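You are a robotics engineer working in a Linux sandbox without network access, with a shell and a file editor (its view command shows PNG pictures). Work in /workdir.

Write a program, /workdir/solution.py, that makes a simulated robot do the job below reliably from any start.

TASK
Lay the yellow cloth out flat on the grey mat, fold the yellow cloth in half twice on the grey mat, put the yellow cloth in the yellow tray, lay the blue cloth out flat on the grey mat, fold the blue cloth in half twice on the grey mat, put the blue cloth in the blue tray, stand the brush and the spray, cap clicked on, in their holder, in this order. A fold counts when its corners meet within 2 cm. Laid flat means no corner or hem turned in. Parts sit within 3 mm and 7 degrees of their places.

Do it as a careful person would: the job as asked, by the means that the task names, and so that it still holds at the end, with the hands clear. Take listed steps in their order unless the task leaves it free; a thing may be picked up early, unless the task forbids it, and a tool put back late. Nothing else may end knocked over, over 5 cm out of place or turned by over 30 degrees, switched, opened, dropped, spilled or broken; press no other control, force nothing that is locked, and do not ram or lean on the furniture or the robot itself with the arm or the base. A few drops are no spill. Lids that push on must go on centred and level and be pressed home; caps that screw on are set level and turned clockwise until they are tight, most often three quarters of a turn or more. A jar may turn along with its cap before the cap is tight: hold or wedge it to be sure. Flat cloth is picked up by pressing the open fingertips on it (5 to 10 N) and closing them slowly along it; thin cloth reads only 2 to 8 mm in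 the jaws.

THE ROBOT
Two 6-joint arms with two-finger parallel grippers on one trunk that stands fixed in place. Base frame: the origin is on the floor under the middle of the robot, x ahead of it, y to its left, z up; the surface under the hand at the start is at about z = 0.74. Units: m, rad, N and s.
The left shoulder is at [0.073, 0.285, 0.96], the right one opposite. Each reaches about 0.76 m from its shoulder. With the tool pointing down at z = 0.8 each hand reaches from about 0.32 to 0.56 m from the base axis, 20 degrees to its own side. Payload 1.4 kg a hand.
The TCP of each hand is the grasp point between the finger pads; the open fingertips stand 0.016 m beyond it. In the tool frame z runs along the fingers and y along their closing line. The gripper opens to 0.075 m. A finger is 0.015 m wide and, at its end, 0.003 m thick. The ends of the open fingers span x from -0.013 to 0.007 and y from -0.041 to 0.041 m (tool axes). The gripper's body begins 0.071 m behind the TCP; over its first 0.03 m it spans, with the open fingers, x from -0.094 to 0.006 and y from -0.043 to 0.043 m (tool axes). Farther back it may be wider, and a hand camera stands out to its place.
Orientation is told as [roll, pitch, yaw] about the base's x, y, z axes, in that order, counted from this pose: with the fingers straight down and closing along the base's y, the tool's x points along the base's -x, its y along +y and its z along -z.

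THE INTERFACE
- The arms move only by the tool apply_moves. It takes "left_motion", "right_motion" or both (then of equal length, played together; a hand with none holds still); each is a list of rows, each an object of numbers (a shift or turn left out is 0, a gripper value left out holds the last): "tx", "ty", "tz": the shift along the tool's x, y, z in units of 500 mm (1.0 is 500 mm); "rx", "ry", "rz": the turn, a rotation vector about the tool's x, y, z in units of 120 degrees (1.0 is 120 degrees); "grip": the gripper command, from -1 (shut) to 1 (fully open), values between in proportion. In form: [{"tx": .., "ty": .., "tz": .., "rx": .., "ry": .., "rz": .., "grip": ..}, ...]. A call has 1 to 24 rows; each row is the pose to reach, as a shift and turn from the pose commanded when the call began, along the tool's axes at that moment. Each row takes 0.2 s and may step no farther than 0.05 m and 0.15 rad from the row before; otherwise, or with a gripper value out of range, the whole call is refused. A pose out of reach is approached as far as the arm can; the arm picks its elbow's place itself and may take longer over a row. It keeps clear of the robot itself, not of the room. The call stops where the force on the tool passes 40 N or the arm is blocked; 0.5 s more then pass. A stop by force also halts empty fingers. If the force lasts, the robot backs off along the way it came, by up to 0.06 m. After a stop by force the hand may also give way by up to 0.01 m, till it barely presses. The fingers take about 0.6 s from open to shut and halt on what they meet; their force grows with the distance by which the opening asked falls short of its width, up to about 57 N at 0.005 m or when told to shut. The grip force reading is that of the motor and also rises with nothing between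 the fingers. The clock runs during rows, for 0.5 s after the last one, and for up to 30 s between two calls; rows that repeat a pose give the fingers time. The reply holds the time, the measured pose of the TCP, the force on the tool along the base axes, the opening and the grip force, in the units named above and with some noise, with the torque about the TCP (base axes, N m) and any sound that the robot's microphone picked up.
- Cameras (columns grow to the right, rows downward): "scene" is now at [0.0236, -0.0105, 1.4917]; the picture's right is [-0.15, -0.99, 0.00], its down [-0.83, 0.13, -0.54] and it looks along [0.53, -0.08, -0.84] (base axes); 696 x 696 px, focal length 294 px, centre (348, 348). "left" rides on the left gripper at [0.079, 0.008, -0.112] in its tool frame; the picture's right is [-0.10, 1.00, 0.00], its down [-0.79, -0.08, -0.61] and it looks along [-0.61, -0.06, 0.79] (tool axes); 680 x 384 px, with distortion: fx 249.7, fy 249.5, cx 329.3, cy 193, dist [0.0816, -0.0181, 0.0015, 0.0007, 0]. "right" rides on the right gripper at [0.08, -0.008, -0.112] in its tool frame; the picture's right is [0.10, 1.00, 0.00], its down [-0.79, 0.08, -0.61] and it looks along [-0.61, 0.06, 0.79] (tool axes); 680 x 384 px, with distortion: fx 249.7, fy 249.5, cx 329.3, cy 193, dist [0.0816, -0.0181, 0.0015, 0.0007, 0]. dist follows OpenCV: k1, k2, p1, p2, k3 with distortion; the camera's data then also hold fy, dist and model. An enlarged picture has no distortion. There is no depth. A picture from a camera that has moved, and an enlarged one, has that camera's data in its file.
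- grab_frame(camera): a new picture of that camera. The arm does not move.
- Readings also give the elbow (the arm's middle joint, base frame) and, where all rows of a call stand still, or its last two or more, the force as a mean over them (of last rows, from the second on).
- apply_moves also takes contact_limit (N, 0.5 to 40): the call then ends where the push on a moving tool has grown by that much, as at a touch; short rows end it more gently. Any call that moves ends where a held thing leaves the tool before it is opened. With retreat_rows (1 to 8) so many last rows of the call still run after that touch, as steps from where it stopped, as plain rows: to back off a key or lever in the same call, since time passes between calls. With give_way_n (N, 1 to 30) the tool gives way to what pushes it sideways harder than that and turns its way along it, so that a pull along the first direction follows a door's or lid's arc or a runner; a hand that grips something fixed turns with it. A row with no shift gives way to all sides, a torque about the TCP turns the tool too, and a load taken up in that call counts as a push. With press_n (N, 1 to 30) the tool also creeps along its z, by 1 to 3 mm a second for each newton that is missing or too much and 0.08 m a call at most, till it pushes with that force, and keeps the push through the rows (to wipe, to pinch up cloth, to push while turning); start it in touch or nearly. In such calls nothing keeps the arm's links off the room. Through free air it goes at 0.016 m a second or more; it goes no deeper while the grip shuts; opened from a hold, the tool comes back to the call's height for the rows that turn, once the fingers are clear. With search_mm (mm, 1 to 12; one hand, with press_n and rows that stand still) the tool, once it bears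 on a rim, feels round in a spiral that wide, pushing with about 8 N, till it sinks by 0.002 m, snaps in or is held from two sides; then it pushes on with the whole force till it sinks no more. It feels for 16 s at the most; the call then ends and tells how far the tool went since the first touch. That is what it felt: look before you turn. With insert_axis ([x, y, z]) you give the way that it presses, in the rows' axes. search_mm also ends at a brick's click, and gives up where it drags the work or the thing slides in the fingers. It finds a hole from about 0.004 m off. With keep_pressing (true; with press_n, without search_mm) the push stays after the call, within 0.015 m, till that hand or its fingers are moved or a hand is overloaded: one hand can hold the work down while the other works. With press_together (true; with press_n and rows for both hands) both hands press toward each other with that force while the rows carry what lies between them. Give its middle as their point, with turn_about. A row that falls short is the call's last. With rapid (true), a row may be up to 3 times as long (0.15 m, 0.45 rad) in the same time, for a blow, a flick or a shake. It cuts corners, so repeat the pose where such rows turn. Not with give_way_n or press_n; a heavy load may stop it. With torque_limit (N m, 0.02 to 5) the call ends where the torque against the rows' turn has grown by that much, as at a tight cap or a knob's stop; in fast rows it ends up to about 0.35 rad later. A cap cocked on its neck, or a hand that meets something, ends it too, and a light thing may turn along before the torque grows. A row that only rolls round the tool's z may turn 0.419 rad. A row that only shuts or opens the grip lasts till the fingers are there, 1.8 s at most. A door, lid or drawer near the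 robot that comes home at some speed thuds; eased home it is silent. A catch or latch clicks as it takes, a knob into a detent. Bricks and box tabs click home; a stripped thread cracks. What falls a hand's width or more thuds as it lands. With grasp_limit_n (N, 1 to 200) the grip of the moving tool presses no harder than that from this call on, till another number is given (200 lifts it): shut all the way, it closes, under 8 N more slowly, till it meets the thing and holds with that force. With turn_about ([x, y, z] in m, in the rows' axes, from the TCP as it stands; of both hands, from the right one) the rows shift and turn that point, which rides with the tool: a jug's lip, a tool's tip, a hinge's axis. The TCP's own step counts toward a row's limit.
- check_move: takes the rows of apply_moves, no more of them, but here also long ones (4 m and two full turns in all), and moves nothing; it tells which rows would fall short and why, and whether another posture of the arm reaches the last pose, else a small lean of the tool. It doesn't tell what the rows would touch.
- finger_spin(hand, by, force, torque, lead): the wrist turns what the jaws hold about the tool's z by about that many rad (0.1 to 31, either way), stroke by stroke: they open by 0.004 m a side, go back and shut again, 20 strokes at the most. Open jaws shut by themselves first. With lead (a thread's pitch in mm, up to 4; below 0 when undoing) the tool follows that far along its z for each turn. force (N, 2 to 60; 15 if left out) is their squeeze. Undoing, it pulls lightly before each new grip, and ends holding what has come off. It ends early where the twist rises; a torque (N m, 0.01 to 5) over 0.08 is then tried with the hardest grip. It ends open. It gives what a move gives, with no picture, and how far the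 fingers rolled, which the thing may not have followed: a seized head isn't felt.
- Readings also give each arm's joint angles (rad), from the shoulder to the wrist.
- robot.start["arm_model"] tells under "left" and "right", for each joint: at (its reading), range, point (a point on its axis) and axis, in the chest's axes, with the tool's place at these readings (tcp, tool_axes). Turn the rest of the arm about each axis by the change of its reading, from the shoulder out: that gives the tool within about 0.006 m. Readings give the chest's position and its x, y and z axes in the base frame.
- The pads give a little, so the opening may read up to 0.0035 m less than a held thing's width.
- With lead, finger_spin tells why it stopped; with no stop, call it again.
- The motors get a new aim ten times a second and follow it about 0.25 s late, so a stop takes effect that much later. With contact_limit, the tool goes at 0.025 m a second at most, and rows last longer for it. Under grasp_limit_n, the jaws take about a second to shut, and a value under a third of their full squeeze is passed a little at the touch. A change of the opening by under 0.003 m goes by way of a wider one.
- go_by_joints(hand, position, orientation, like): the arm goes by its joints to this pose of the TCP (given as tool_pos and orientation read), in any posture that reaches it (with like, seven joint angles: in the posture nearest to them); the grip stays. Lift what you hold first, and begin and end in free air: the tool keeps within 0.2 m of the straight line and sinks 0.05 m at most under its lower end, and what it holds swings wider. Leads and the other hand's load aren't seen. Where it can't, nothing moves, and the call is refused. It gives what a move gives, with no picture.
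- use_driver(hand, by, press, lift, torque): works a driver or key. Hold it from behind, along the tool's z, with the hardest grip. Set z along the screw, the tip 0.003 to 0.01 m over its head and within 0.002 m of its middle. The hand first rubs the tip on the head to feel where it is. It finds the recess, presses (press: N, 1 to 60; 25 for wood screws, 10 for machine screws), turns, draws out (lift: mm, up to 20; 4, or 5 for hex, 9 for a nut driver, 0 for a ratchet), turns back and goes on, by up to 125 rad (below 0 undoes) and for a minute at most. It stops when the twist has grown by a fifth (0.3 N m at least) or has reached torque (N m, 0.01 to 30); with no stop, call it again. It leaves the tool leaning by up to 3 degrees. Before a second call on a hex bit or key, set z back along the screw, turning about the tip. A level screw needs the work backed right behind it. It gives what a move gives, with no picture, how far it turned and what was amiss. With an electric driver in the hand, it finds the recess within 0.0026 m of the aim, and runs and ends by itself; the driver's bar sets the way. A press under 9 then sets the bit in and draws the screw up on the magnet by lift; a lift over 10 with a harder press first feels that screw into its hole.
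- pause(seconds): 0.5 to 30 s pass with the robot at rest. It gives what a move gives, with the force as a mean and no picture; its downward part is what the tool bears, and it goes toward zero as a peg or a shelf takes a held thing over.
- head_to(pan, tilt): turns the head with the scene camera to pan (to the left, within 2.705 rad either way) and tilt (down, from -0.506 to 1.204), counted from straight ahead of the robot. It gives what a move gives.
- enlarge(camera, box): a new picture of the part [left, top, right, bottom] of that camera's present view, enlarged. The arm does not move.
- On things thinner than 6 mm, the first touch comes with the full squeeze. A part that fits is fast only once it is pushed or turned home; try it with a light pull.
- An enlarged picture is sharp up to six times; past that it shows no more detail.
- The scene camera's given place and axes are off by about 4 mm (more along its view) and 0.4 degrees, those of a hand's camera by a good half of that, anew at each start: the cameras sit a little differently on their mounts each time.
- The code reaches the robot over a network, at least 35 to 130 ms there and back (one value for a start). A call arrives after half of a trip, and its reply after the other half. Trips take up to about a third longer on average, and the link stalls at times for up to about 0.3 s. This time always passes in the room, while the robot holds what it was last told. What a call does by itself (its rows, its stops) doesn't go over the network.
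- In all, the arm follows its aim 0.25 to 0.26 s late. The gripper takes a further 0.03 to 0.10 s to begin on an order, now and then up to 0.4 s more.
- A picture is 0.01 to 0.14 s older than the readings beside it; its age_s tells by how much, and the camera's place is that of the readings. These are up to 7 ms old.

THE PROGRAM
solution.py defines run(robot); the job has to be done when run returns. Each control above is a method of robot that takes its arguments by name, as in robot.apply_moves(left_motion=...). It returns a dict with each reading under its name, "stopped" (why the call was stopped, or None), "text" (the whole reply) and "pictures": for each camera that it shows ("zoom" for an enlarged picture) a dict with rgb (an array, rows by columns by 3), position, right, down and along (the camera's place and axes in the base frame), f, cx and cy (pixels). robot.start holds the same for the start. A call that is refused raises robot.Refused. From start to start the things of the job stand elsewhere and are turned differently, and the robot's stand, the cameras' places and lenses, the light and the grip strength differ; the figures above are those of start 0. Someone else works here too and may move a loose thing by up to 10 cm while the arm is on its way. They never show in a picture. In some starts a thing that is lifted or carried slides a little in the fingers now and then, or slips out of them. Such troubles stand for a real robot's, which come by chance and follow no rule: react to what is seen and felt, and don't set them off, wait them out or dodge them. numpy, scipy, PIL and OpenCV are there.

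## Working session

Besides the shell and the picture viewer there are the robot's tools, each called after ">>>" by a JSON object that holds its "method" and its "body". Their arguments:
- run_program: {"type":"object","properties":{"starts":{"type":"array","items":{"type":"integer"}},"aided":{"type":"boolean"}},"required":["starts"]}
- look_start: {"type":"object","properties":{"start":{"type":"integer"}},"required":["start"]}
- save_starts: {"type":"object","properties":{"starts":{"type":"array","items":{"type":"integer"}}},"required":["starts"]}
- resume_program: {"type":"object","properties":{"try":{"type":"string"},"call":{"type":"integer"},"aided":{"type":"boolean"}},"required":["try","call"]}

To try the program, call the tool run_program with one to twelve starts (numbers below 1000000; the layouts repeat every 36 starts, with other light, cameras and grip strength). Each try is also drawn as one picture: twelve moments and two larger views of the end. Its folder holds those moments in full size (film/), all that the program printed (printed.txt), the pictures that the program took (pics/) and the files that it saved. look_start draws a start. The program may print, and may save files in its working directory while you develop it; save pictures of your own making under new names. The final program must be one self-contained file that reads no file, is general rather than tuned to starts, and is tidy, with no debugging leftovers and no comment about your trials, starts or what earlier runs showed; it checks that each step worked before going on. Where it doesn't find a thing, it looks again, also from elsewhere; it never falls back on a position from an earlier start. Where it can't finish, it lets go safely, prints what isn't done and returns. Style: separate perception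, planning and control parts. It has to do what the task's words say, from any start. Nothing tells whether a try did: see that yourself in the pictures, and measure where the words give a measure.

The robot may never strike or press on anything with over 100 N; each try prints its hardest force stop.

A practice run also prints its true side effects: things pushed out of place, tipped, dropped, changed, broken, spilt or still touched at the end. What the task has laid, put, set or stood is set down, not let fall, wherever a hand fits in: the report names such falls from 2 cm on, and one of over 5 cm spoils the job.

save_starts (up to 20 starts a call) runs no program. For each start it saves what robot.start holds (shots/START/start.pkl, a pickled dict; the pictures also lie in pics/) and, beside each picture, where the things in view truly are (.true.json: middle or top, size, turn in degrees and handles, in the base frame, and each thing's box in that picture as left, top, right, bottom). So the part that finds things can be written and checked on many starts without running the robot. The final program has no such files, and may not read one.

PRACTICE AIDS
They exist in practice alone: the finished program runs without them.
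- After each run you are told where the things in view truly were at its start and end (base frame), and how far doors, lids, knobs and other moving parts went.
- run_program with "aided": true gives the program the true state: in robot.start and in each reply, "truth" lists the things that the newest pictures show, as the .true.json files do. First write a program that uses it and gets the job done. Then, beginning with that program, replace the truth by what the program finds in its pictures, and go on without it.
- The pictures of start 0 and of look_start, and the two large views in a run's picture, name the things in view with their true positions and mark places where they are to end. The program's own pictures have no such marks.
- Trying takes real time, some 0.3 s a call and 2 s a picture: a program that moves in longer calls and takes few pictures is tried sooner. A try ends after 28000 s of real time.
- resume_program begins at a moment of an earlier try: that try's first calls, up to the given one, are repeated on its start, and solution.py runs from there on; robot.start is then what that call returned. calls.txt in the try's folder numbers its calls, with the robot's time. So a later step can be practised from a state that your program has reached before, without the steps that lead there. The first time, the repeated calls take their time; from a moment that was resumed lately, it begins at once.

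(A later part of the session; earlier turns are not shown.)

>>> {"method": "run_program", "body": {"starts": [0,1,2,3,4,6,7,8,9,12,15,24], "aided": true}}

```text
start 0: the program ran to its end; ended at 323 s after 253 calls; force stops 0; side effects: none; picture: runs/021_start0/film.png
truly, at the start (base frame, m): yellow cloth middle [0.34, 0.263, 0.753]; grey mat top [0.433, 0.01, 0.74], turned -90.0 degrees; yellow tray top [0.573, 0.282, 0.744], turned -90.0 degrees; blue cloth middle [0.4, -0.291, 0.752]; blue tray top [0.573, -0.262, 0.744], turned -90.0 degrees; screen spray middle [0.371, -0.538, 0.786], turned -27.0 degrees; dust brush middle [0.495, -0.501, 0.787], turned 123.0 degrees; spray cap middle [0.325, -0.314, 0.754], turned 64.0 degrees; parcel box right front ear middle [0.297, -0.701, 0.741], turned to -0.0 degrees (shut 90.0, open 0.0); parcel box inner wall middle [0.418, -0.648, 0.741], turned to -0.0 degrees (shut 90.0, open 0.0); mended phone middle [0.468, -0.565, 0.748], turned -174.0 degrees; parcel box wall top middle [0.418, -0.675, 0.741], turned to -0.0 degrees (shut 90.0, open 0.0); parcel box front wall middle [0.418, -0.703, 0.741], turned to -0.0 degrees (shut 90.0, open 0.0); parcel box right side middle [0.297, -0.793, 0.741], turned to 0.0 degrees (shut 90.0, open 0.0); parcel box middle [0.418, -0.793, 0.741], turned -180.0 degrees
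truly, at the end (base frame, m): yellow cloth middle [0.58, 0.271, 0.753]; grey mat top [0.433, 0.01, 0.74], turned -90.0 degrees; yellow tray top [0.573, 0.282, 0.744], turned -90.0 degrees; blue cloth middle [0.4, -0.291, 0.752]; blue tray top [0.573, -0.262, 0.744], turned -90.0 degrees; screen spray middle [0.371, -0.538, 0.786], turned -27.0 degrees; dust brush middle [0.495, -0.501, 0.787], turned 123.0 degrees; spray cap middle [0.325, -0.314, 0.754], turned 64.0 degrees
truly, parts that move: parcel box right front ear turns from 90 (shut) to 0 (open) degrees: -0 at the start, -0 to -0 on the way, -0 at the end; parcel box inner wall turns from 90 (shut) to 0 (open) degrees: -0 at the start, -0 to -0 on the way, -0 at the end; parcel box wall top turns from 90 (shut) to 0 (open) degrees: -0 at the start, -0 to -0 on the way, -0 at the end; parcel box front wall turns from 90 (shut) to 0 (open) degrees: -0 at the start, -0 to -0 on the way, -0 at the end; parcel box right side turns from 90 (shut) to 0 (open) degrees: 0 at the start, 0 to 0 on the way, 0 at the end

start 1: the program ran to its end; ended at 330 s after 246 calls; force stops 0; side effects: none; picture: runs/021_start1/film.png
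truly, at the start (base frame, m): yellow cloth middle [0.356, 0.372, 0.754]; grey mat top [0.433, 0.11, 0.74], turned -90.0 degrees; yellow tray top [0.573, 0.382, 0.744], turned -90.0 degrees; blue cloth middle [0.362, -0.206, 0.753]; blue tray top [0.573, -0.162, 0.744], turned -90.0 degrees; screen spray middle [0.288, -0.233, 0.786], turned -154.0 degrees; dust brush middle [0.314, -0.306, 0.787], turned 88.0 degrees; spray cap middle [0.364, -0.388, 0.754], turned 134.0 degrees; blue tray middle [0.573, -0.162, 0.75], turned -90.0 degrees; yellow tray middle [0.573, 0.382, 0.75], turned -90.0 degrees
truly, at the end (base frame, m): yellow cloth middle [0.356, 0.372, 0.754]; grey mat top [0.433, 0.11, 0.74], turned -90.0 degrees; yellow tray top [0.573, 0.382, 0.744], turned -90.0 degrees; blue cloth middle [0.453, 0.089, 0.742]; blue tray top [0.573, -0.162, 0.744], turned -90.0 degrees; screen spray middle [0.288, -0.233, 0.786], turned -154.0 degrees; dust brush middle [0.314, -0.306, 0.787], turned 88.0 degrees; spray cap middle [0.364, -0.388, 0.754], turned 134.0 degrees; mended phone middle [0.468, -0.465, 0.748], turned -174.0 degrees
truly, parts that move: parcel box inner wall turns from 90 (shut) to 0 (open) degrees: -0 at the start, -0 to -0 on the way, -0 at the end; parcel box wall top turns from 90 (shut) to 0 (open) degrees: -0 at the start, -0 to -0 on the way, -0 at the end; parcel box front wall turns from 90 (shut) to 0 (open) degrees: -0 at the start, -0 to -0 on the way, -0 at the end; parcel box right front ear turns from 90 (shut) to 0 (open) degrees: -0 at the start, -0 to -0 on the way, -0 at the end

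start 2: the program ran to its end; ended at 145 s after 122 calls; force stops 0; side effects: none; picture: runs/021_start2/film.png
truly, at the start (base frame, m): yellow cloth middle [0.459, 0.367, 0.754]; grey mat top [0.533, 0.11, 0.74], turned -90.0 degrees; yellow tray top [0.673, 0.382, 0.744], turned -90.0 degrees; blue cloth middle [0.456, -0.201, 0.755]; blue tray top [0.673, -0.162, 0.744], turned -90.0 degrees; screen spray middle [0.468, -0.334, 0.786], turned -16.0 degrees; dust brush middle [0.409, -0.401, 0.787], turned -177.0 degrees; spray cap middle [0.392, -0.275, 0.754], turned 106.0 degrees; blue tray middle [0.673, -0.162, 0.75], turned -90.0 degrees
truly, at the end (base frame, m): yellow cloth middle [0.561, -0.009, 0.757]; grey mat top [0.533, 0.11, 0.74], turned -90.0 degrees; yellow tray top [0.673, 0.382, 0.744], turned -90.0 degrees; blue cloth middle [0.456, -0.201, 0.755]; blue tray top [0.673, -0.162, 0.744], turned -90.0 degrees; screen spray middle [0.468, -0.334, 0.786], turned -16.0 degrees; dust brush middle [0.409, -0.401, 0.787], turned -177.0 degrees; spray cap middle [0.392, -0.275, 0.754], turned 106.0 degrees

start 3: the program ran to its end; ended at 52 s after 45 calls; force stops 0; side effects: cl yellow is still touched; picture: runs/021_start3/film.png
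truly, at the start (base frame, m): yellow cloth middle [0.404, 0.347, 0.754]; grey mat top [0.483, 0.11, 0.74], turned -90.0 degrees; yellow tray top [0.623, 0.382, 0.744], turned -90.0 degrees; blue cloth middle [0.45, -0.191, 0.752]; blue tray top [0.623, -0.162, 0.744], turned -90.0 degrees; screen spray middle [0.376, -0.452, 0.786], turned -82.0 degrees; dust brush middle [0.409, -0.398, 0.787], turned 11.0 degrees; spray cap middle [0.383, -0.248, 0.754], turned -114.0 degrees; parcel box right front ear middle [0.347, -0.601, 0.741], turned to -0.0 degrees (shut 90.0, open 0.0); parcel box inner wall middle [0.468, -0.548, 0.741], turned to -0.0 degrees (shut 90.0, open 0.0); parcel box wall top middle [0.468, -0.575, 0.741], turned to -0.0 degrees (shut 90.0, open 0.0); parcel box right side middle [0.347, -0.693, 0.741], turned to 0.0 degrees (shut 90.0, open 0.0); parcel box front wall middle [0.468, -0.603, 0.741], turned to -0.0 degrees (shut 90.0, open 0.0); mended phone middle [0.518, -0.465, 0.748], turned -174.0 degrees; parcel box middle [0.468, -0.693, 0.741], turned -180.0 degrees; parcel box right back ear middle [0.348, -0.784, 0.741], turned to 0.0 degrees (shut 90.0, open 0.0)
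truly, at the end (base frame, m): yellow cloth middle [0.405, 0.342, 0.752]; grey mat top [0.483, 0.11, 0.74], turned -90.0 degrees; yellow tray top [0.623, 0.382, 0.744], turned -90.0 degrees; blue cloth middle [0.45, -0.191, 0.752]; blue tray top [0.623, -0.162, 0.744], turned -90.0 degrees; screen spray middle [0.376, -0.452, 0.786], turned -82.0 degrees; dust brush middle [0.409, -0.398, 0.787], turned 11.0 degrees; spray cap middle [0.383, -0.248, 0.754], turned -114.0 degrees; yellow tray middle [0.623, 0.382, 0.75], turned -90.0 degrees
truly, parts that move: parcel box right front ear turns from 90 (shut) to 0 (open) degrees: -0 at the start, -0 to -0 on the way, -0 at the end; parcel box inner wall turns from 90 (shut) to 0 (open) degrees: -0 at the start, -0 to -0 on the way, -0 at the end; parcel box wall top turns from 90 (shut) to 0 (open) degrees: -0 at the start, -0 to -0 on the way, -0 at the end; parcel box right side turns from 90 (shut) to 0 (open) degrees: 0 at the start, 0 to 0 on the way, 0 at the end; parcel box front wall turns from 90 (shut) to 0 (open) degrees: -0 at the start, -0 to -0 on the way, -0 at the end; parcel box right back ear turns from 90 (shut) to 0 (open) degrees: 0 at the start, 0 to 0 on the way, 0 at the end

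start 4: the program ran to its end; ended at 275 s after 213 calls; force stops 0; side effects: cl blue is still touched; picture: runs/021_start4/film.png
truly, at the start (base frame, m): yellow cloth middle [0.454, 0.262, 0.754]; grey mat top [0.533, -0.04, 0.74], turned -90.0 degrees; yellow tray top [0.673, 0.232, 0.744], turned -90.0 degrees; blue cloth middle [0.45, -0.328, 0.751]; blue tray top [0.673, -0.312, 0.744], turned -90.0 degrees; screen spray middle [0.432, -0.619, 0.786], turned -109.0 degrees; dust brush middle [0.378, -0.438, 0.787], turned 124.0 degrees; spray cap middle [0.496, -0.549, 0.754], turned 158.0 degrees; parcel box right front ear middle [0.397, -0.751, 0.741], turned to -0.0 degrees (shut 90.0, open 0.0)
truly, at the end (base frame, m): yellow cloth middle [0.454, 0.262, 0.754]; grey mat top [0.533, -0.04, 0.74], turned -90.0 degrees; yellow tray top [0.673, 0.232, 0.744], turned -90.0 degrees; blue cloth middle [0.565, -0.014, 0.848]; blue tray top [0.673, -0.312, 0.744], turned -90.0 degrees; screen spray middle [0.432, -0.619, 0.786], turned -109.0 degrees; dust brush middle [0.378, -0.438, 0.787], turned 124.0 degrees; spray cap middle [0.496, -0.549, 0.754], turned 158.0 degrees; yellow tray middle [0.673, 0.232, 0.75], turned -90.0 degrees; blue tray middle [0.673, -0.312, 0.75], turned -90.0 degrees
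truly, parts that move: parcel box right front ear turns from 90 (shut) to 0 (open) degrees: -0 at the start, -0 to -0 on the way, -0 at the end; parcel box inner wall turns from 90 (shut) to 0 (open) degrees: -0 at the start, -0 to -0 on the way, -0 at the end; parcel box wall top turns from 90 (shut) to 0 (open) degrees: -0 at the start, -0 to -0 on the way, -0 at the end

start 6: the program ran to its end; ended at 173 s after 139 calls; force stops 0; side effects: none; picture: runs/021_start6/film.png
truly, at the start (base frame, m): yellow cloth middle [0.398, 0.229, 0.755]; grey mat top [0.483, 0.01, 0.74], turned -90.0 degrees; blue cloth middle [0.39, -0.273, 0.752]; blue tray top [0.623, -0.262, 0.744], turned -90.0 degrees; screen spray middle [0.327, -0.4, 0.786], turned -65.0 degrees; dust brush middle [0.405, -0.441, 0.787], turned -131.0 degrees; spray cap middle [0.411, -0.517, 0.754], turned -166.0 degrees; parcel box right front ear middle [0.347, -0.701, 0.741], turned to -0.0 degrees (shut 90.0, open 0.0); parcel box inner wall middle [0.468, -0.648, 0.741], turned to -0.0 degrees (shut 90.0, open 0.0); parcel box wall top middle [0.468, -0.675, 0.741], turned to -0.0 degrees (shut 90.0, open 0.0); mended phone middle [0.518, -0.565, 0.748], turned -174.0 degrees; parcel box right side middle [0.347, -0.793, 0.741], turned to 0.0 degrees (shut 90.0, open 0.0); parcel box front wall middle [0.468, -0.703, 0.741], turned to -0.0 degrees (shut 90.0, open 0.0); parcel box middle [0.468, -0.793, 0.741], turned -180.0 degrees
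truly, at the end (base frame, m): yellow cloth middle [0.525, -0.021, 0.747]; grey mat top [0.483, 0.01, 0.74], turned -90.0 degrees; yellow tray top [0.623, 0.282, 0.744], turned -90.0 degrees; blue cloth middle [0.39, -0.273, 0.752]; blue tray top [0.623, -0.262, 0.744], turned -90.0 degrees; screen spray middle [0.327, -0.4, 0.786], turned -65.0 degrees; dust brush middle [0.405, -0.441, 0.787], turned -131.0 degrees; spray cap middle [0.411, -0.517, 0.754], turned -166.0 degrees
truly, parts that move: parcel box right front ear turns from 90 (shut) to 0 (open) degrees: -0 at the start, -0 to -0 on the way, -0 at the end; parcel box inner wall turns from 90 (shut) to 0 (open) degrees: -0 at the start, -0 to -0 on the way, -0 at the end; parcel box wall top turns from 90 (shut) to 0 (open) degrees: -0 at the start, -0 to -0 on the way, -0 at the end; parcel box right side turns from 90 (shut) to 0 (open) degrees: 0 at the start, 0 to 0 on the way, 0 at the end; parcel box front wall turns from 90 (shut) to 0 (open) degrees: -0 at the start, -0 to -0 on the way, -0 at the end

start 7: the program ran to its end; ended at 220 s after 179 calls; force stops 1, the hardest at 40 N; side effects: none; picture: runs/021_start7/film.png
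truly, at the start (base frame, m): yellow cloth middle [0.4, 0.226, 0.753]; grey mat top [0.483, 0.01, 0.74], turned -90.0 degrees; yellow tray top [0.623, 0.282, 0.744], turned -90.0 degrees; blue cloth middle [0.42, -0.241, 0.754]; blue tray top [0.623, -0.262, 0.744], turned -90.0 degrees; screen spray middle [0.304, -0.49, 0.786], turned -147.0 degrees; dust brush middle [0.342, -0.387, 0.787], turned -176.0 degrees; spray cap middle [0.377, -0.452, 0.754], turned 79.0 degrees; blue tray middle [0.623, -0.262, 0.75], turned -90.0 degrees
truly, at the end (base frame, m): yellow cloth middle [0.495, 0.13, 0.75]; grey mat top [0.483, 0.01, 0.74], turned -90.0 degrees; yellow tray top [0.596, 0.281, 0.744], turned -88.0 degrees; blue cloth middle [0.42, -0.241, 0.754]; blue tray top [0.623, -0.262, 0.744], turned -90.0 degrees; screen spray middle [0.304, -0.49, 0.786], turned -147.0 degrees; dust brush middle [0.342, -0.387, 0.787], turned -176.0 degrees; spray cap middle [0.377, -0.452, 0.754], turned 79.0 degrees

start 8: the program ran to its end; ended at 269 s after 207 calls; force stops 0; side effects: none; picture: runs/021_start8/film.png
truly, at the start (base frame, m): yellow cloth middle [0.4, 0.392, 0.754]; grey mat top [0.483, 0.06, 0.74], turned -90.0 degrees; yellow tray top [0.623, 0.332, 0.744], turned -90.0 degrees; blue cloth middle [0.393, -0.271, 0.754]; blue tray top [0.623, -0.212, 0.744], turned -90.0 degrees; screen spray middle [0.39, -0.442, 0.786], turned 59.0 degrees; dust brush middle [0.315, -0.332, 0.787], turned 90.0 degrees; spray cap middle [0.297, -0.378, 0.754], turned 39.0 degrees; blue tray middle [0.623, -0.212, 0.75], turned -90.0 degrees; mended phone middle [0.518, -0.515, 0.748], turned -174.0 degrees
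truly, at the end (base frame, m): yellow cloth middle [0.52, -0.05, 0.755]; grey mat top [0.483, 0.06, 0.74], turned -90.0 degrees; yellow tray top [0.623, 0.332, 0.744], turned -90.0 degrees; blue cloth middle [0.393, -0.271, 0.754]; blue tray top [0.623, -0.212, 0.744], turned -90.0 degrees; screen spray middle [0.39, -0.442, 0.786], turned 59.0 degrees; dust brush middle [0.315, -0.332, 0.787], turned 90.0 degrees; spray cap middle [0.297, -0.378, 0.754], turned 39.0 degrees; blue tray middle [0.623, -0.212, 0.75], turned -90.0 degrees; yellow tray middle [0.623, 0.332, 0.75], turned -90.0 degrees

start 9: the program ran to its end; ended at 320 s after 258 calls; force stops 0; side effects: none; picture: runs/021_start9/film.png
truly, at the start (base frame, m): yellow cloth middle [0.396, 0.314, 0.754]; grey mat top [0.483, 0.06, 0.74], turned -90.0 degrees; blue cloth middle [0.45, -0.241, 0.752]; blue tray top [0.623, -0.212, 0.744], turned -90.0 degrees; screen spray middle [0.323, -0.362, 0.786], turned -135.0 degrees; dust brush middle [0.319, -0.449, 0.787], turned -48.0 degrees; spray cap middle [0.448, -0.456, 0.754], turned -175.0 degrees; parcel box right front ear middle [0.347, -0.651, 0.741], turned to -0.0 degrees (shut 90.0, open 0.0); parcel box inner wall middle [0.468, -0.598, 0.741], turned to -0.0 degrees (shut 90.0, open 0.0); parcel box wall top middle [0.468, -0.625, 0.741], turned to -0.0 degrees (shut 90.0, open 0.0); parcel box right side middle [0.347, -0.743, 0.741], turned to 0.0 degrees (shut 90.0, open 0.0); parcel box front wall middle [0.468, -0.653, 0.741], turned to -0.0 degrees (shut 90.0, open 0.0); mended phone middle [0.518, -0.515, 0.748], turned -174.0 degrees; parcel box middle [0.468, -0.743, 0.741], turned -180.0 degrees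; parcel box right back ear middle [0.348, -0.834, 0.741], turned to 0.0 degrees (shut 90.0, open 0.0); parcel box left front ear middle [0.589, -0.651, 0.741], turned to -0.0 degrees (shut 90.0, open 0.0)
truly, at the end (base frame, m): yellow cloth middle [0.439, 0.035, 0.742]; grey mat top [0.483, 0.06, 0.74], turned -90.0 degrees; yellow tray top [0.623, 0.332, 0.744], turned -90.0 degrees; blue cloth middle [0.45, -0.241, 0.752]; blue tray top [0.623, -0.212, 0.744], turned -90.0 degrees; screen spray middle [0.323, -0.362, 0.786], turned -135.0 degrees; dust brush middle [0.319, -0.449, 0.787], turned -48.0 degrees; spray cap middle [0.448, -0.456, 0.754], turned -175.0 degrees
truly, parts that move: parcel box right front ear turns from 90 (shut) to 0 (open) degrees: -0 at the start, -0 to -0 on the way, -0 at the end; parcel box inner wall turns from 90 (shut) to 0 (open) degrees: -0 at the start, -0 to -0 on the way, -0 at the end; parcel box wall top turns from 90 (shut) to 0 (open) degrees: -0 at the start, -0 to -0 on the way, -0 at the end; parcel box right side turns from 90 (shut) to 0 (open) degrees: 0 at the start, 0 to 0 on the way, 0 at the end; parcel box front wall turns from 90 (shut) to 0 (open) degrees: -0 at the start, -0 to -0 on the way, -0 at the end; parcel box right back ear turns from 90 (shut) to 0 (open) degrees: 0 at the start, 0 to 0 on the way, 0 at the end; parcel box left front ear turns from 90 (shut) to 0 (open) degrees: -0 at the start, -0 to -0 on the way, -0 at the end

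start 12: the program ran to its end; ended at 281 s after 229 calls; force stops 0; side effects: none; picture: runs/021_start12/film.png
truly, at the start (base frame, m): yellow cloth middle [0.353, 0.289, 0.754]; grey mat top [0.433, 0.06, 0.74], turned -90.0 degrees; yellow tray top [0.573, 0.332, 0.744], turned -90.0 degrees; blue cloth middle [0.369, -0.241, 0.755]; blue tray top [0.573, -0.212, 0.744], turned -90.0 degrees; screen spray middle [0.317, -0.435, 0.786], turned 21.0 degrees; dust brush middle [0.304, -0.31, 0.787], turned 169.0 degrees; spray cap middle [0.384, -0.343, 0.754], turned -131.0 degrees; blue tray middle [0.573, -0.212, 0.75], turned -90.0 degrees
truly, at the end (base frame, m): yellow cloth middle [0.512, 0.297, 0.756]; grey mat top [0.433, 0.06, 0.74], turned -90.0 degrees; yellow tray top [0.573, 0.332, 0.744], turned -90.0 degrees; blue cloth middle [0.369, -0.241, 0.755]; blue tray top [0.573, -0.212, 0.744], turned -90.0 degrees; screen spray middle [0.317, -0.435, 0.786], turned 21.0 degrees; dust brush middle [0.304, -0.31, 0.787], turned 169.0 degrees; spray cap middle [0.384, -0.343, 0.754], turned -131.0 degrees

start 15: the program ran to its end; ended at 269 s after 218 calls; force stops 0; side effects: none; picture: runs/021_start15/film.png
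truly, at the start (base frame, m): yellow cloth middle [0.421, 0.478, 0.754]; grey mat top [0.483, 0.16, 0.74], turned -90.0 degrees; yellow tray top [0.623, 0.432, 0.744], turned -90.0 degrees; blue cloth middle [0.45, -0.141, 0.752]; blue tray top [0.623, -0.112, 0.744], turned -90.0 degrees; screen spray middle [0.365, -0.236, 0.786], turned 67.0 degrees; dust brush middle [0.363, -0.338, 0.787], turned 53.0 degrees; spray cap middle [0.307, -0.26, 0.754], turned 34.0 degrees; parcel box right front ear middle [0.347, -0.551, 0.741], turned to -0.0 degrees (shut 90.0, open 0.0); parcel box inner wall middle [0.468, -0.498, 0.741], turned to -0.0 degrees (shut 90.0, open 0.0); parcel box right side middle [0.347, -0.643, 0.741], turned to 0.0 degrees (shut 90.0, open 0.0); parcel box wall top middle [0.468, -0.525, 0.741], turned to -0.0 degrees (shut 90.0, open 0.0); parcel box front wall middle [0.468, -0.553, 0.741], turned to -0.0 degrees (shut 90.0, open 0.0); mended phone middle [0.518, -0.415, 0.748], turned -174.0 degrees; parcel box middle [0.468, -0.643, 0.741], turned -180.0 degrees; parcel box right back ear middle [0.348, -0.734, 0.741], turned to 0.0 degrees (shut 90.0, open 0.0)
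truly, at the end (base frame, m): yellow cloth middle [0.627, 0.433, 0.749]; grey mat top [0.483, 0.16, 0.74], turned -90.0 degrees; yellow tray top [0.623, 0.432, 0.744], turned -90.0 degrees; blue cloth middle [0.45, -0.141, 0.752]; blue tray top [0.623, -0.112, 0.744], turned -90.0 degrees; screen spray middle [0.365, -0.236, 0.786], turned 67.0 degrees; dust brush middle [0.363, -0.338, 0.787], turned 53.0 degrees; spray cap middle [0.307, -0.26, 0.754], turned 34.0 degrees; mended phone middle [0.518, -0.415, 0.748], turned -174.0 degrees
truly, parts that move: parcel box right front ear turns from 90 (shut) to 0 (open) degrees: -0 at the start, -0 to -0 on the way, -0 at the end; parcel box inner wall turns from 90 (shut) to 0 (open) degrees: -0 at the start, -0 to -0 on the way, -0 at the end; parcel box right side turns from 90 (shut) to 0 (open) degrees: 0 at the start, 0 to 0 on the way, 0 at the end; parcel box wall top turns from 90 (shut) to 0 (open) degrees: -0 at the start, -0 to -0 on the way, -0 at the end; parcel box front wall turns from 90 (shut) to 0 (open) degrees: -0 at the start, -0 to -0 on the way, -0 at the end; parcel box right back ear turns from 90 (shut) to 0 (open) degrees: 0 at the start, 0 to 0 on the way, 0 at the end

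start 24: the program ran to its end; ended at 304 s after 228 calls; force stops 0; side effects: none; picture: runs/021_start24/film.png
truly, at the start (base frame, m): yellow cloth middle [0.45, 0.224, 0.755]; grey mat top [0.533, 0.01, 0.74], turned -90.0 degrees; yellow tray top [0.673, 0.282, 0.744], turned -90.0 degrees; blue cloth middle [0.45, -0.288, 0.755]; blue tray top [0.673, -0.262, 0.744], turned -90.0 degrees; screen spray middle [0.379, -0.437, 0.786], turned -156.0 degrees; dust brush middle [0.366, -0.503, 0.787], turned -14.0 degrees; spray cap middle [0.494, -0.502, 0.754], turned -59.0 degrees; parcel box right front ear middle [0.397, -0.701, 0.741], turned to -0.0 degrees (shut 90.0, open 0.0); parcel box inner wall middle [0.518, -0.648, 0.741], turned to -0.0 degrees (shut 90.0, open 0.0); parcel box right side middle [0.397, -0.793, 0.741], turned to 0.0 degrees (shut 90.0, open 0.0); parcel box wall top middle [0.518, -0.675, 0.741], turned to -0.0 degrees (shut 90.0, open 0.0); mended phone middle [0.568, -0.565, 0.748], turned -174.0 degrees
truly, at the end (base frame, m): yellow cloth middle [0.569, 0.16, 0.753]; grey mat top [0.533, 0.01, 0.74], turned -90.0 degrees; yellow tray top [0.673, 0.282, 0.744], turned -90.0 degrees; blue cloth middle [0.495, 0.028, 0.748]; blue tray top [0.673, -0.262, 0.744], turned -90.0 degrees; screen spray middle [0.379, -0.437, 0.786], turned -156.0 degrees; dust brush middle [0.366, -0.503, 0.787], turned -14.0 degrees; spray cap middle [0.494, -0.502, 0.754], turned -59.0 degrees
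truly, parts that move: parcel box right front ear turns from 90 (shut) to 0 (open) degrees: -0 at the start, -0 to -0 on the way, -0 at the end; parcel box inner wall turns from 90 (shut) to 0 (open) degrees: -0 at the start, -0 to -0 on the way, -0 at the end; parcel box right side turns from 90 (shut) to 0 (open) degrees: 0 at the start, 0 to 0 on the way, 0 at the end; parcel box wall top turns from 90 (shut) to 0 (open) degrees: -0 at the start, -0 to -0 on the way, -0 at the end; parcel box front wall turns from 90 (shut) to 0 (open) degrees: -0 at the start, -0 to -0 on the way, -0 at the end
```

```bash
cd /workdir; for s in 0 1 2 3 4 6 7 8 9 12 15 24; do echo "== $s"; grep -E "^RES|!|MISSED|Error|Failed|no plan|no stretch|^fold|^stow" runs/021_start$s/log.txt | cut -c1-190; done
```

```text
== 0
RES drag final 0.002 w [2.5]
   ! 66 apply_moves stopped in row 4 (left hand): the held thing left the tool; the commanded pose is now the measured one []
RES yellow final 0.002 tail 0.013 sweep 0.012 swing 1 way -1 area 620 453 before 10/0.0 2/1.0 2/0.9 9/0.6 after 10/0.0 4/0.0 6/1.0 2/0.0 hem 20 w [2.2, 2.2]
no stretch None
no stretch None
   ! 92 apply_moves right hand out of reach, approached as far as the arm can row 13 (row 13: the arm would meet the other arm; short by 0.014 m and 0.0 rad) ['the left forearm leant on some
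   ! 94 apply_moves None ['the right forearm leant on something, up to 9 N']
RES yellow final 0.002 tail 0.013 sweep 0.02 swing 1 way 1 area 453 418 before 6/1.0 2/0.0 10/0.0 4/0.0 after 23/0.0 13/0.0 4/0.4 9/0.9 hem 17 w [2.4, 2.3]
   ! 116 apply_moves stopped in row 8 (right hand): the held thing left the tool; the commanded pose is now the measured one []
   ! 117 apply_moves stopped in row 1 (left hand): the held thing left the tool; the commanded pose is now the measured one []
RES yellow final 0.002 tail 0.008 sweep 0.012 swing 1 way -1 area 418 548 before 4/0.4 9/0.9 23/0.0 13/0.0 after 5/0.9 3/0.0 4/1.0 8/0.5 hem 11 w [2.4, 2.5]
no stretch None
RES stretch press 3.0 missing 14 area 548 520 after 3/0.9 2/0.0 1/0.9 6/0.5 hem 11
   ! 163 apply_moves stopped in row 10 (left hand): the held thing left the tool; the commanded pose is now the measured one []
fold1 area 226 len [251.  74. 257. 103.] cgap [6. 9. 4. 9.] hgap [21.  9.  6.  1.] [([0.326, 0.064], np.float32(0.79)), ([0.447, -0.168], np.float32(0.12)), ([0.52, -0.103], np.float32(0.34)
RES layers 0.075 22 4 0 w 0.0099 r [ 0.323 -0.034] z=44.1 tilt=0.1 w=9.2 g=16 F=[ 1.  2. -4.] t=237.9 #183
RES layers 0.05 15 3 0 w 0.0111 r [ 0.438 -0.123] z=43.0 tilt=0.2 w=10.7 g=57 F=[-4. -2. -0.] t=258.4 #198
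fold2 [1. 0.]
   ! 213 apply_moves stopped in row 12 (left hand): the held thing left the tool; the commanded pose is now the measured one []
fold2 area 205 len [131. 118. 162. 189.] cgap [15. 19. 11. 23.] hgap [15. 15. 13. 13.] [([0.382, 0.187], np.float32(0.53)), ([0.331, 0.021], np.float32(0.53))] [#233 t=300.1 real=1071]
stow True
   ! 240 apply_moves stopped in row 12 (left hand): the held thing left the tool; the commanded pose is now the measured one []
== 1
RES drag final 0.002 w [2.3]
RES blue final 0.002 tail 0.013 sweep 0.012 swing 1 way 1 area 583 523 before 16/0.0 20/0.0 1/1.0 5/0.5 after 0/0.8 14/0.0 1/1.0 6/0.0 hem 8 w [2.5, 2.4]
RES stretch press 3.0 missing 30 area 523 556 after 7/0.0 7/0.9 1/1.0 6/0.0 hem 7
RES stretch press 3.0 missing 28 area 556 507 after 5/0.0 1/0.7 3/0.7 3/0.0 hem 16
   ! 113 apply_moves stopped in row 8 (left hand): the held thing left the tool; the commanded pose is now the measured one []
RES blue final 0.002 tail 0.013 sweep 0.012 swing 1 way -1 area 507 552 before 3/0.7 3/0.0 5/0.0 1/0.7 after 1/1.0 6/0.8 3/0.8 2/0.9 hem 4 w [2.5, 2.5]
no stretch None
no stretch None
   ! 140 apply_moves stopped in row 8 (right hand): the held thing left the tool; the commanded pose is now the measured one []
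RES blue final 0.002 tail 0.008 sweep 0.012 swing 1 way -1 area 552 528 before 1/1.0 6/0.8 3/0.8 2/0.9 after 4/1.0 1/1.0 3/0.8 7/0.0 hem 6 w [2.3, 2.4]
no stretch None
no stretch None
   ! 165 apply_moves stopped in row 8 (left hand): the held thing left the tool; the commanded pose is now the measured one []
RES blue final 0.002 tail 0.013 sweep 0.02 swing 1 way -1 area 528 542 before 4/1.0 1/1.0 3/0.8 7/0.0 after 1/0.9 15/0.0 31/0.0 3/0.9 hem 22 w [2.4, 2.6]
no stretch None
RES stretch press 3.0 missing 9 area 542 630 after 4/0.9 4/0.7 32/0.0 3/0.9 hem 20
RES blue final 0.002 tail 0.008 sweep 0.012 swing 0 way 1 area 630 613 before 32/0.0 3/0.9 4/0.9 4/0.7 after 18/0.0 2/1.0 1/1.0 3/0.7 hem 11 w [2.4, 2.4]
RES stretch press 3.0 missing 9 area 613 599 after 21/0.0 2/1.0 0/1.0 1/0.8 hem 12
RES stretch press 5.0 missing 10 area 599 601 after 20/0.0 2/0.9 2/0.9 2/0.9 hem 10
== 2
RES drag final 0.003 w [2.5]
RES yellow final 0.003 tail 0.013 sweep 0.012 swing 0 way -1 area 589 548 before 15/0.0 5/1.0 2/1.0 50/0.0 after 18/0.0 0/0.9 1/1.0 26/0.0 hem 17 w [2.8, 2.4]
no stretch -0.0010972870826720937
RES stretch press 3.0 missing 35 area 548 616 after 12/0.0 1/1.0 1/0.9 25/0.0 hem 12
   ! 101 apply_moves stopped in row 8 (right hand): the held thing left the tool; the commanded pose is now the measured one []
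   ! 109 apply_moves left hand out of reach, approached as far as the arm can row 10 (row 10: the arm would meet the other arm; short by 0.015 m and 0.087 rad) []
fold1 area 300 len [205. 108. 252. 176.] cgap [16. 13.  7. 25.] hgap [ 8. 13. 17. 18.] [([0.596, 0.116], np.float32(0.95)), ([0.448, 0.044], np.float32(0.07)), ([0.639, -0.117], np.float32(0
fold2 None
AttributeError: 'NoneType' object has no attribute 'pinches'
== 3
== 4
RES drag final 0.003 w [3.4]
   ! 61 apply_moves stopped in row 8 (left hand): the held thing left the tool; the commanded pose is now the measured one []
RES blue final 0.003 tail 0.013 sweep 0.012 swing 1 way -1 area 591 267 before 6/0.7 9/0.0 28/0.0 14/0.0 after 1/0.0 1/0.0 27/0.0 17/0.0 hem 13 w [2.9, 3.7]
RES drag final 0.003 w [3.7]
   ! 103 apply_moves stopped in row 8 (left hand): the held thing left the tool; the commanded pose is now the measured one []
   ! 104 apply_moves stopped in row 1 (left hand): the held thing left the tool; the commanded pose is now the measured one []
   ! 106 apply_moves stopped in row 2 (left hand): the held thing left the tool; the commanded pose is now the measured one []
RES drag final 0.003 w [4.6]
   ! 122 apply_moves stopped in row 8 (left hand): the held thing left the tool; the commanded pose is now the measured one []
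   ! 123 apply_moves stopped in row 1 (left hand): the held thing left the tool; the commanded pose is now the measured one []
RES drag final 0.003 w [4.0]
   ! 143 apply_moves stopped in row 8 (left hand): the held thing left the tool; the commanded pose is now the measured one []
RES blue final 0.003 tail 0.013 sweep 0.012 swing 1 way -1 area 200 187 before 11/0.0 15/0.8 13/0.0 18/0.0 after 2/0.0 16/0.0 0/0.0 23/0.0 hem 34 w [3.1, 4.3]
   ! 170 apply_moves stopped in row 8 (left hand): the held thing left the tool; the commanded pose is now the measured one []
RES blue final 0.003 tail 0.013 sweep 0.02 swing 0 way -1 area 187 186 before 2/0.0 16/0.0 0/0.0 23/0.0 after 5/0.0 10/0.8 78/0.0 36/0.0 hem 56 w [3.1, 4.4]
   ! 197 apply_moves stopped in row 8 (right hand): the held thing left the tool; the commanded pose is now the measured one []
   ! 198 apply_moves stopped in row 1 (right hand): the held thing left the tool; the commanded pose is now the measured one []
   ! 203 apply_moves stopped in row 4 (right hand): the held thing left the tool; the commanded pose is now the measured one []
   ! 205 apply_moves stopped in row 1 (right hand): the held thing left the tool; the commanded pose is now the measured one []
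   ! 206 apply_moves stopped in row 4 (right hand): the held thing left the tool; the commanded pose is now the measured one []
   ! 207 apply_moves stopped in row 2 (right hand): the held thing left the tool; the commanded pose is now the measured one []
   ! 210 apply_moves stopped in row 1 (right hand): the held thing left the tool; the commanded pose is now the measured one []
   ! 211 apply_moves stopped in row 2 (right hand): the held thing left the tool; the commanded pose is now the measured one []
   ! 212 apply_moves stopped in row 4 (right hand): the held thing left the tool; the commanded pose is now the measured one []
== 6
RES drag final 0.003 w [2.6]
RES yellow final 0.003 tail 0.008 sweep 0.012 swing 0 way -1 area 610 629 before 2/1.0 19/0.0 2/0.9 4/0.9 after 3/1.0 4/0.9 3/0.9 2/1.0 hem 4 w [2.4, 2.4]
fold1 area 237 len [156. 137. 194. 169.] cgap [ 9. 17. 10. 41.] hgap [ 8. 20. 30. 30.] [([0.614, 0.013], np.float32(0.56)), ([0.563, 0.056], np.float32(0.13)), ([0.488, 0.065], np.float32(0.
   ! 113 apply_moves stopped in row 12 (right hand): the held thing left the tool; the commanded pose is now the measured one []
RES layers 0.075 15 4 0 w 0.0039 r [ 0.42  -0.011] z=39.3 tilt=0.6 w=3.9 g=0 F=[-0. -0. -2.] t=142.5 #116
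RES layers 0.04 6 4 0.03 w 0.0033 r [ 0.498 -0.064] z=38.0 tilt=3.6 w=3.5 g=0 F=[ 1. -0. -2.] t=163.7 #131
fold2 None
AttributeError: 'NoneType' object has no attribute 'pinches'
== 7
   ! 50 apply_moves stopped in row 11 (left hand): the arm was blocked (hand on something outside); the commanded pose is now the measured one []
RES drag final 0.002 w [1.1]
   ! 60 apply_moves stopped in row 8 (left hand): the held thing left the tool; the commanded pose is now the measured one []
RES drag final 0.002 w [2.4]
   ! 83 apply_moves stopped in row 8 (right hand): the held thing left the tool; the commanded pose is now the measured one []
fold1 area 312 len [259. 125. 239. 129.] cgap [ 9. 12.  1.  3.] hgap [5. 2. 4. 7.] [([0.396, 0.15], np.float32(0.07)), ([0.326, 0.049], np.float32(0.31)), ([0.545, -0.085], np.float32(0.27))
   ! 107 apply_moves stopped in row 12 (right hand): the held thing left the tool; the commanded pose is now the measured one []
RES layers 0.06 8 4 0 w 0.0037 r [0.373 0.028] z=42.4 tilt=0.3 w=3.7 g=2 F=[ 4.  4. -2.] t=132.8 #110
RES layers 0.05 22 4 0 w 0.0036 r [ 0.501 -0.057] z=39.8 tilt=0.3 w=4.2 g=0 F=[-3. -2. -1.] t=159.0 #123
fold2 [1. 0.]
   ! 139 apply_moves stopped in row 12 (left hand): the held thing left the tool; the commanded pose is now the measured one []
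fold2 area 171 len [144. 115. 143. 140.] cgap [25.  6. 10.  2.] hgap [19.  3.  8. 19.] [([0.405, 0.166], np.float32(0.53)), ([0.389, 0.049], np.float32(0.18)), ([0.427, 0.02], np.float32(0.0
stow True
   ! 166 apply_moves stopped in row 12 (left hand): the held thing left the tool; the commanded pose is now the measured one []
   ! 171 apply_moves stopped in row 11 (left hand): the force on the tool passed its limit at 40 N (the readings are from after the stop); the commanded pose is now the measured one []
== 8
RES drag final 0.004 w [3.6]
   ! 68 apply_moves stopped in row 12 (right hand): the held thing left the tool; the commanded pose is now the measured one []
RES yellow final 0.004 tail 0.013 sweep 0.02 swing 0 way 1 area 549 239 before 1/1.0 20/0.0 1/1.0 32/0.0 after 3/0.0 22/0.0 33/0.0 1/0.0 hem 42 w [4.0, 3.5]
   ! 92 apply_moves stopped in row 8 (right hand): the held thing left the tool; the commanded pose is now the measured one []
RES yellow final 0.004 tail 0.013 sweep 0.012 swing 0 way 1 area 239 218 before 3/0.0 22/0.0 33/0.0 1/0.0 after 19/0.0 19/0.0 19/0.0 19/0.0 hem 14 w [4.0, 4.0]
   ! 119 apply_moves stopped in row 8 (right hand): the held thing left the tool; the commanded pose is now the measured one []
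RES yellow final 0.004 tail 0.013 sweep 0.02 swing 0 way 1 area 218 218 before 29/0.0 19/0.0 8/0.0 14/0.0 after 13/0.0 1/0.0 32/0.0 4/0.0 hem 15 w [4.3, 3.1]
   ! 150 apply_moves stopped in row 4 (right hand): the held thing left the tool; the commanded pose is now the measured one []
RES yellow final 0.004 tail 0.013 sweep 0.02 swing 0 way -1 area 218 527 before 32/0.0 4/0.0 13/0.0 1/0.0 after 3/0.7 5/0.0 2/0.5 18/0.0 hem 12 w [3.1, 3.8]
RES stretch press 5.0 missing 12 area 527 624 after 4/0.9 16/0.0 2/0.9 16/0.0 hem 4
RES yellow final 0.004 tail 0.008 sweep 0.012 swing 1 way -1 area 624 232 before 16/0.0 16/0.0 4/0.9 2/0.9 after 12/0.4 12/0.4 12/0.4 12/0.4 hem 60 w [4.1, 4.0]
   ! 207 apply_moves left hand out of reach, approached as far as the arm can row 11 (row 11: the arm would meet the other arm; short by 0.009 m and 0.0 rad) []
    if via is None or s.m.travel(ways(via + [ends]), openings={h: p.opening for h, p in P.items()}): raise Failed('approach')
<run_path>.Failed: approach
== 9
RES drag final 0.002 w [2.5]
   ! 64 apply_moves stopped in row 8 (left hand): the held thing left the tool; the commanded pose is now the measured one []
RES yellow final 0.002 tail 0.013 sweep 0.012 swing 0 way -1 area 614 547 before 17/0.0 4/1.0 1/1.0 18/0.0 after 5/0.9 4/0.5 1/0.9 12/0.0 hem 4 w [2.6, 2.1]
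RES stretch press 5.0 missing 11 area 547 562 after 2/0.9 3/0.5 1/0.9 5/0.6 hem 7
RES stretch press 3.0 missing 32 area 562 505 after 5/0.8 5/0.8 4/0.8 0/0.5 hem 10
RES yellow final 0.002 tail 0.013 sweep 0.012 swing 1 way -1 area 505 549 before 5/0.8 5/0.8 4/0.8 0/0.5 after 2/0.0 1/1.0 0/1.0 5/0.4 hem 13 w [2.5, 2.3]
RES stretch press 5.0 missing 28 area 549 528 after 1/0.9 1/0.0 3/1.0 2/0.5 hem 13
RES stretch press 5.0 missing 53 area 528 496 after 6/0.0 11/0.0 1/0.8 1/0.5 hem 10
   ! 162 apply_moves stopped in row 8 (right hand): the held thing left the tool; the commanded pose is now the measured one []
RES yellow final 0.002 tail 0.013 sweep 0.02 swing 0 way -1 area 496 537 before 6/0.0 11/0.0 1/0.8 1/0.5 after 1/0.0 6/0.4 1/0.9 3/0.0 hem 12 w [2.3, 2.5]
RES stretch press 5.0 missing 39 area 537 540 after 0/0.9 0/0.7 1/1.0 3/0.5 hem 5
RES stretch press 3.0 missing 45 area 540 508 after 3/0.0 6/0.9 1/0.8 0/0.5 hem 10
RES yellow final 0.002 tail 0.013 sweep 0.012 swing 1 way -1 area 508 551 before 3/0.0 6/0.9 1/0.8 0/0.5 after 1/0.0 1/0.9 1/0.9 3/0.0 hem 13 w [2.3, 2.5]
RES stretch press 5.0 missing 28 area 551 532 after 2/0.9 1/0.0 0/0.9 4/0.5 hem 11
RES stretch press 3.0 missing 52 area 532 510 after 5/0.7 10/0.0 1/0.9 1/0.5 hem 10
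== 12
   ! 54 apply_moves stopped in row 11 (left hand): the arm was blocked; the commanded pose is now the measured one []
RES drag final 0.003 w [2.3]
RES yellow final 0.003 tail 0.008 sweep 0.02 swing 1 way -1 area 621 570 before 4/0.9 2/1.0 0/1.0 10/0.6 after 11/1.0 2/1.0 1/0.9 6/0.8 hem 4 w [2.4, 2.4]
no stretch -0.004321153306961034
no stretch None
RES yellow final 0.003 tail 0.013 sweep 0.012 swing 1 way -1 area 570 504 before 11/1.0 2/1.0 1/0.9 6/0.8 after 7/1.0 3/0.8 2/0.9 7/0.8 hem 4 w [2.3, 3.4]
RES stretch press 5.0 missing 16 area 504 595 after 3/1.0 1/1.0 3/1.0 0/1.0 hem 3
no stretch None
   ! 132 apply_moves stopped in row 8 (right hand): the held thing left the tool; the commanded pose is now the measured one []
   ! 140 apply_moves left hand out of reach, approached as far as the arm can row 2 (row 2: the arm would meet the other arm; short by 0.014 m and 0.07 rad) []
fold1 area 264 len [246.  64. 242. 155.] cgap [ 4.  3.  1. 27.] hgap [18.  4. 20. 20.] [([0.47, 0.085], np.float32(0.89)), ([0.312, 0.081], np.float32(0.9)), ([0.446, -0.135], np.float32(0.5
   ! 158 apply_moves stopped in row 12 (right hand): the held thing left the tool; the commanded pose is now the measured one []
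RES layers 0.075 8 4 0 w 0.0043 r [ 0.394 -0.133] z=42.1 tilt=0.8 w=4.2 g=1 F=[-1. -0. -3.] t=197.4 #161
RES layers 0.04 6 3 0.02 w 0.0036 r [ 0.429 -0.116] z=39.8 tilt=-3.4 w=3.6 g=0 F=[ 5.  3. -4.] t=219.4 #176
fold2 [1. 0.]
   ! 195 apply_moves stopped in row 6 (left hand): the held thing left the tool; the commanded pose is now the measured one []
fold2 area 157 len [198. 127. 198. 127.] cgap [20. 20. 80.  1.] hgap [15. 59. 59. 28.] [([0.308, 0.129], np.float32(0.3)), ([0.321, 0.014], np.float32(0.11)), ([0.473, 0.001], np.float32(0.2
stow True
== 15
   ! 48 apply_moves stopped in row 11 (left hand): the arm was blocked (hand on something outside); the commanded pose is now the measured one []
RES drag final 0.002 w [2.0]
   ! 66 apply_moves stopped in row 10 (left hand): the arm was blocked (hand on something outside); the commanded pose is now the measured one []
RES drag final 0.002 w [2.3]
   ! 76 apply_moves stopped in row 8 (left hand): the held thing left the tool; the commanded pose is now the measured one []
RES yellow final 0.002 tail 0.013 sweep 0.012 swing 0 way -1 area 518 594 before 5/1.0 21/0.0 3/0.0 23/0.0 after 1/1.0 16/0.0 3/0.7 9/0.6 hem 8 w [2.3, 2.4]
RES stretch press 5.0 missing 11 area 594 599 after 3/1.0 11/0.0 1/0.7 4/0.6 hem 4
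RES stretch press 5.0 missing 19 area 599 634 after 0/1.0 14/0.0 2/0.6 2/0.7 hem 2
fold1 area 328 len [258. 129. 257. 126.] cgap [2. 9. 1. 2.] hgap [3. 3. 0. 1.] [([0.629, 0.121], np.float32(0.83)), ([0.392, 0.231], np.float32(0.24)), ([0.338, 0.114], np.float32(0.24))] [#
RES layers 0.06 15 4 0 w 0.0106 l [0.389 0.108] z=42.7 tilt=0.4 w=9.6 g=17 F=[-2.  1. -3.] t=192.0 #151
   ! 162 apply_moves stopped in row 12 (right hand): the held thing left the tool; the commanded pose is now the measured one []
RES layers 0.075 4 4 0 w 0.0044 r [0.529 0.036] z=35.8 tilt=0.1 w=4.4 g=1 F=[ 4.  2. -2.] t=211.0 #165
fold2 [1. 0.]
fold2 area 200 len [139. 173. 127. 148.] cgap [ 3. 33.  2.  9.] hgap [24. 25.  4.  2.] [([0.504, 0.287], np.float32(0.2)), ([0.353, 0.175], np.float32(0.22)), ([0.389, 0.145], np.float32(0.5
stow True
== 24
RES drag final 0.002 w [3.6]
   ! 62 apply_moves stopped in row 8 (right hand): the held thing left the tool; the commanded pose is now the measured one []
RES blue final 0.002 tail 0.008 sweep 0.02 swing 0 way -1 area 365 284 before 34/0.0 6/0.0 6/0.0 34/0.0 after 2/0.4 21/0.0 1/0.7 7/0.0 hem 19 w [2.0, 2.4]
RES blue final 0.002 tail 0.008 sweep 0.012 swing 0 way -1 area 284 316 before 2/0.4 21/0.0 1/0.7 7/0.0 after 25/0.0 3/0.9 15/0.0 17/0.0 hem 26 w [3.2, 1.9]
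RES blue final 0.002 tail 0.013 sweep 0.02 swing 1 way -1 area 316 233 before 25/0.0 3/0.9 15/0.0 17/0.0 after 33/0.0 0/0.0 0/0.0 5/0.0 hem 29 w [3.5, 2.1]
RES blue final 0.002 tail 0.013 sweep 0.02 swing 0 way -1 area 233 240 before 33/0.0 0/0.0 0/0.0 5/0.0 after 7/0.8 6/0.9 73/0.0 87/0.0 hem 70 w [3.1, 2.5]
RES drag final 0.002 w [2.3]
RES drag final 0.002 w [3.7]
   ! 211 apply_moves stopped in row 6 (left hand): the held thing left the tool; the commanded pose is now the measured one []
RES blue final 0.002 tail 0.008 sweep 0.012 swing 1 way -1 area 262 249 before 85/0.0 16/0.0 101/0.0 8/0.3 after 6/0.9 16/0.0 43/0.0 117/0.0 hem 84 w [2.4, 2.1]
```

```bash
cd /workdir && tail -12 runs/021_start3/log.txt | cut -c1-220; tail -5 runs/021_start4/log.txt | cut -c1-200; cat dev/seq.py; ls runs/021_start9/*.jpg | xargs -n1 basename | tr '\n' ' '; python3 dev/seq.py /tmp/a.jpg 021 9,1 'laid|stretched|dragged' 300 7
```

```text
  File "solution.py", line 1303, in _logged
    t0 = self.reply['time_s']; r = _call(self, name, **k); _CALLS[0] += 1
                                   ~~~~~^^^^^^^^^^^^^^^^^
  File "solution.py", line 1071, in call
    reply = getattr(self.robot, name)(**arguments)
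           ~~~~~~~~~~~~^^
Refused: row 13 steps farther than a row can; nothing moved

           ~~~~~~~~~~~~^^
Refused: row 1 steps farther than a row can; nothing moved

"""seq.py out run starts pattern width maxcols: one row per start."""
import sys,glob,re
from PIL import Image,ImageDraw
out,run,starts,pat,w,mc=sys.argv[1:7]; w=int(w); mc=int(mc); rows=[]
for s in starts.split(','):
    fs=[f for f in sorted(glob.glob(f'/workdir/runs/{run}_start{s}/d*.jpg')) if re.search(pat,f.split('/')[-1])]
    rows+=[(s,fs[k:k+mc]) for k in range(0,len(fs),mc)]
W=Image.new('RGB',(w*max(len(f) for _,f in rows),w*len(rows)))
for r,(s,fs) in enumerate(rows):
    for c,f in enumerate(fs):
        i=Image.open(f).convert('RGB'); k=w/max(i.size); i=i.resize((int(i.size[0]*k),int(i.size[1]*k)),Image.LANCZOS); ImageDraw.Draw(i).text((2,1),s+' '+f.split('/')[-1][1:-4],fill=(255,80,255)); W.paste(i,(c*w,r*w))
W.save(out)
d002_heap.jpg d003_strip_drag_l.jpg d005_dragged.jpg d006_plan.jpg d007_air.jpg d008_air_still.jpg d009_strip_hang_l.jpg d010_strip_hang_r.jpg d012_laid.jpg d013_strip_stretch_l.jpg d014_strip_stretch_r.jpg d016_stretched.jpg d017_strip_stretch_l.jpg d018_strip_stretch_r.jpg d020_stretched.jpg d021_plan.jpg d022_air.jpg d023_air_swung.jpg d024_strip_hang_l.jpg d025_strip_hang_r.jpg d027_laid.jpg d028_strip_stretch_l.jpg d029_strip_stretch_r.jpg d031_stretched.jpg d032_strip_stretch_l.jpg d033_strip_stretch_r.jpg d035_stretched.jpg d036_plan.jpg d037_air.jpg d038_air_still.jpg d039_strip_hang_l.jpg d040_strip_hang_r.jpg d042_laid.jpg d043_strip_stretch_l.jpg d044_strip_stretch_r.jpg d046_stretched.jpg d047_strip_stretch_l.jpg d048_strip_stretch_r.jpg d050_stretched.jpg d051_plan.jpg d052_air.jpg d053_air_swung.jpg d054_strip_hang_l.jpg d055_strip_hang_r.jpg d057_laid.jpg d058_strip_stretch_l.jpg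 d059_strip_stretch_r.jpg d061_stretched.jpg d062_strip_stretch_l.jpg d063_strip_stretch_r.jpg d065_stretched.jpg 
```

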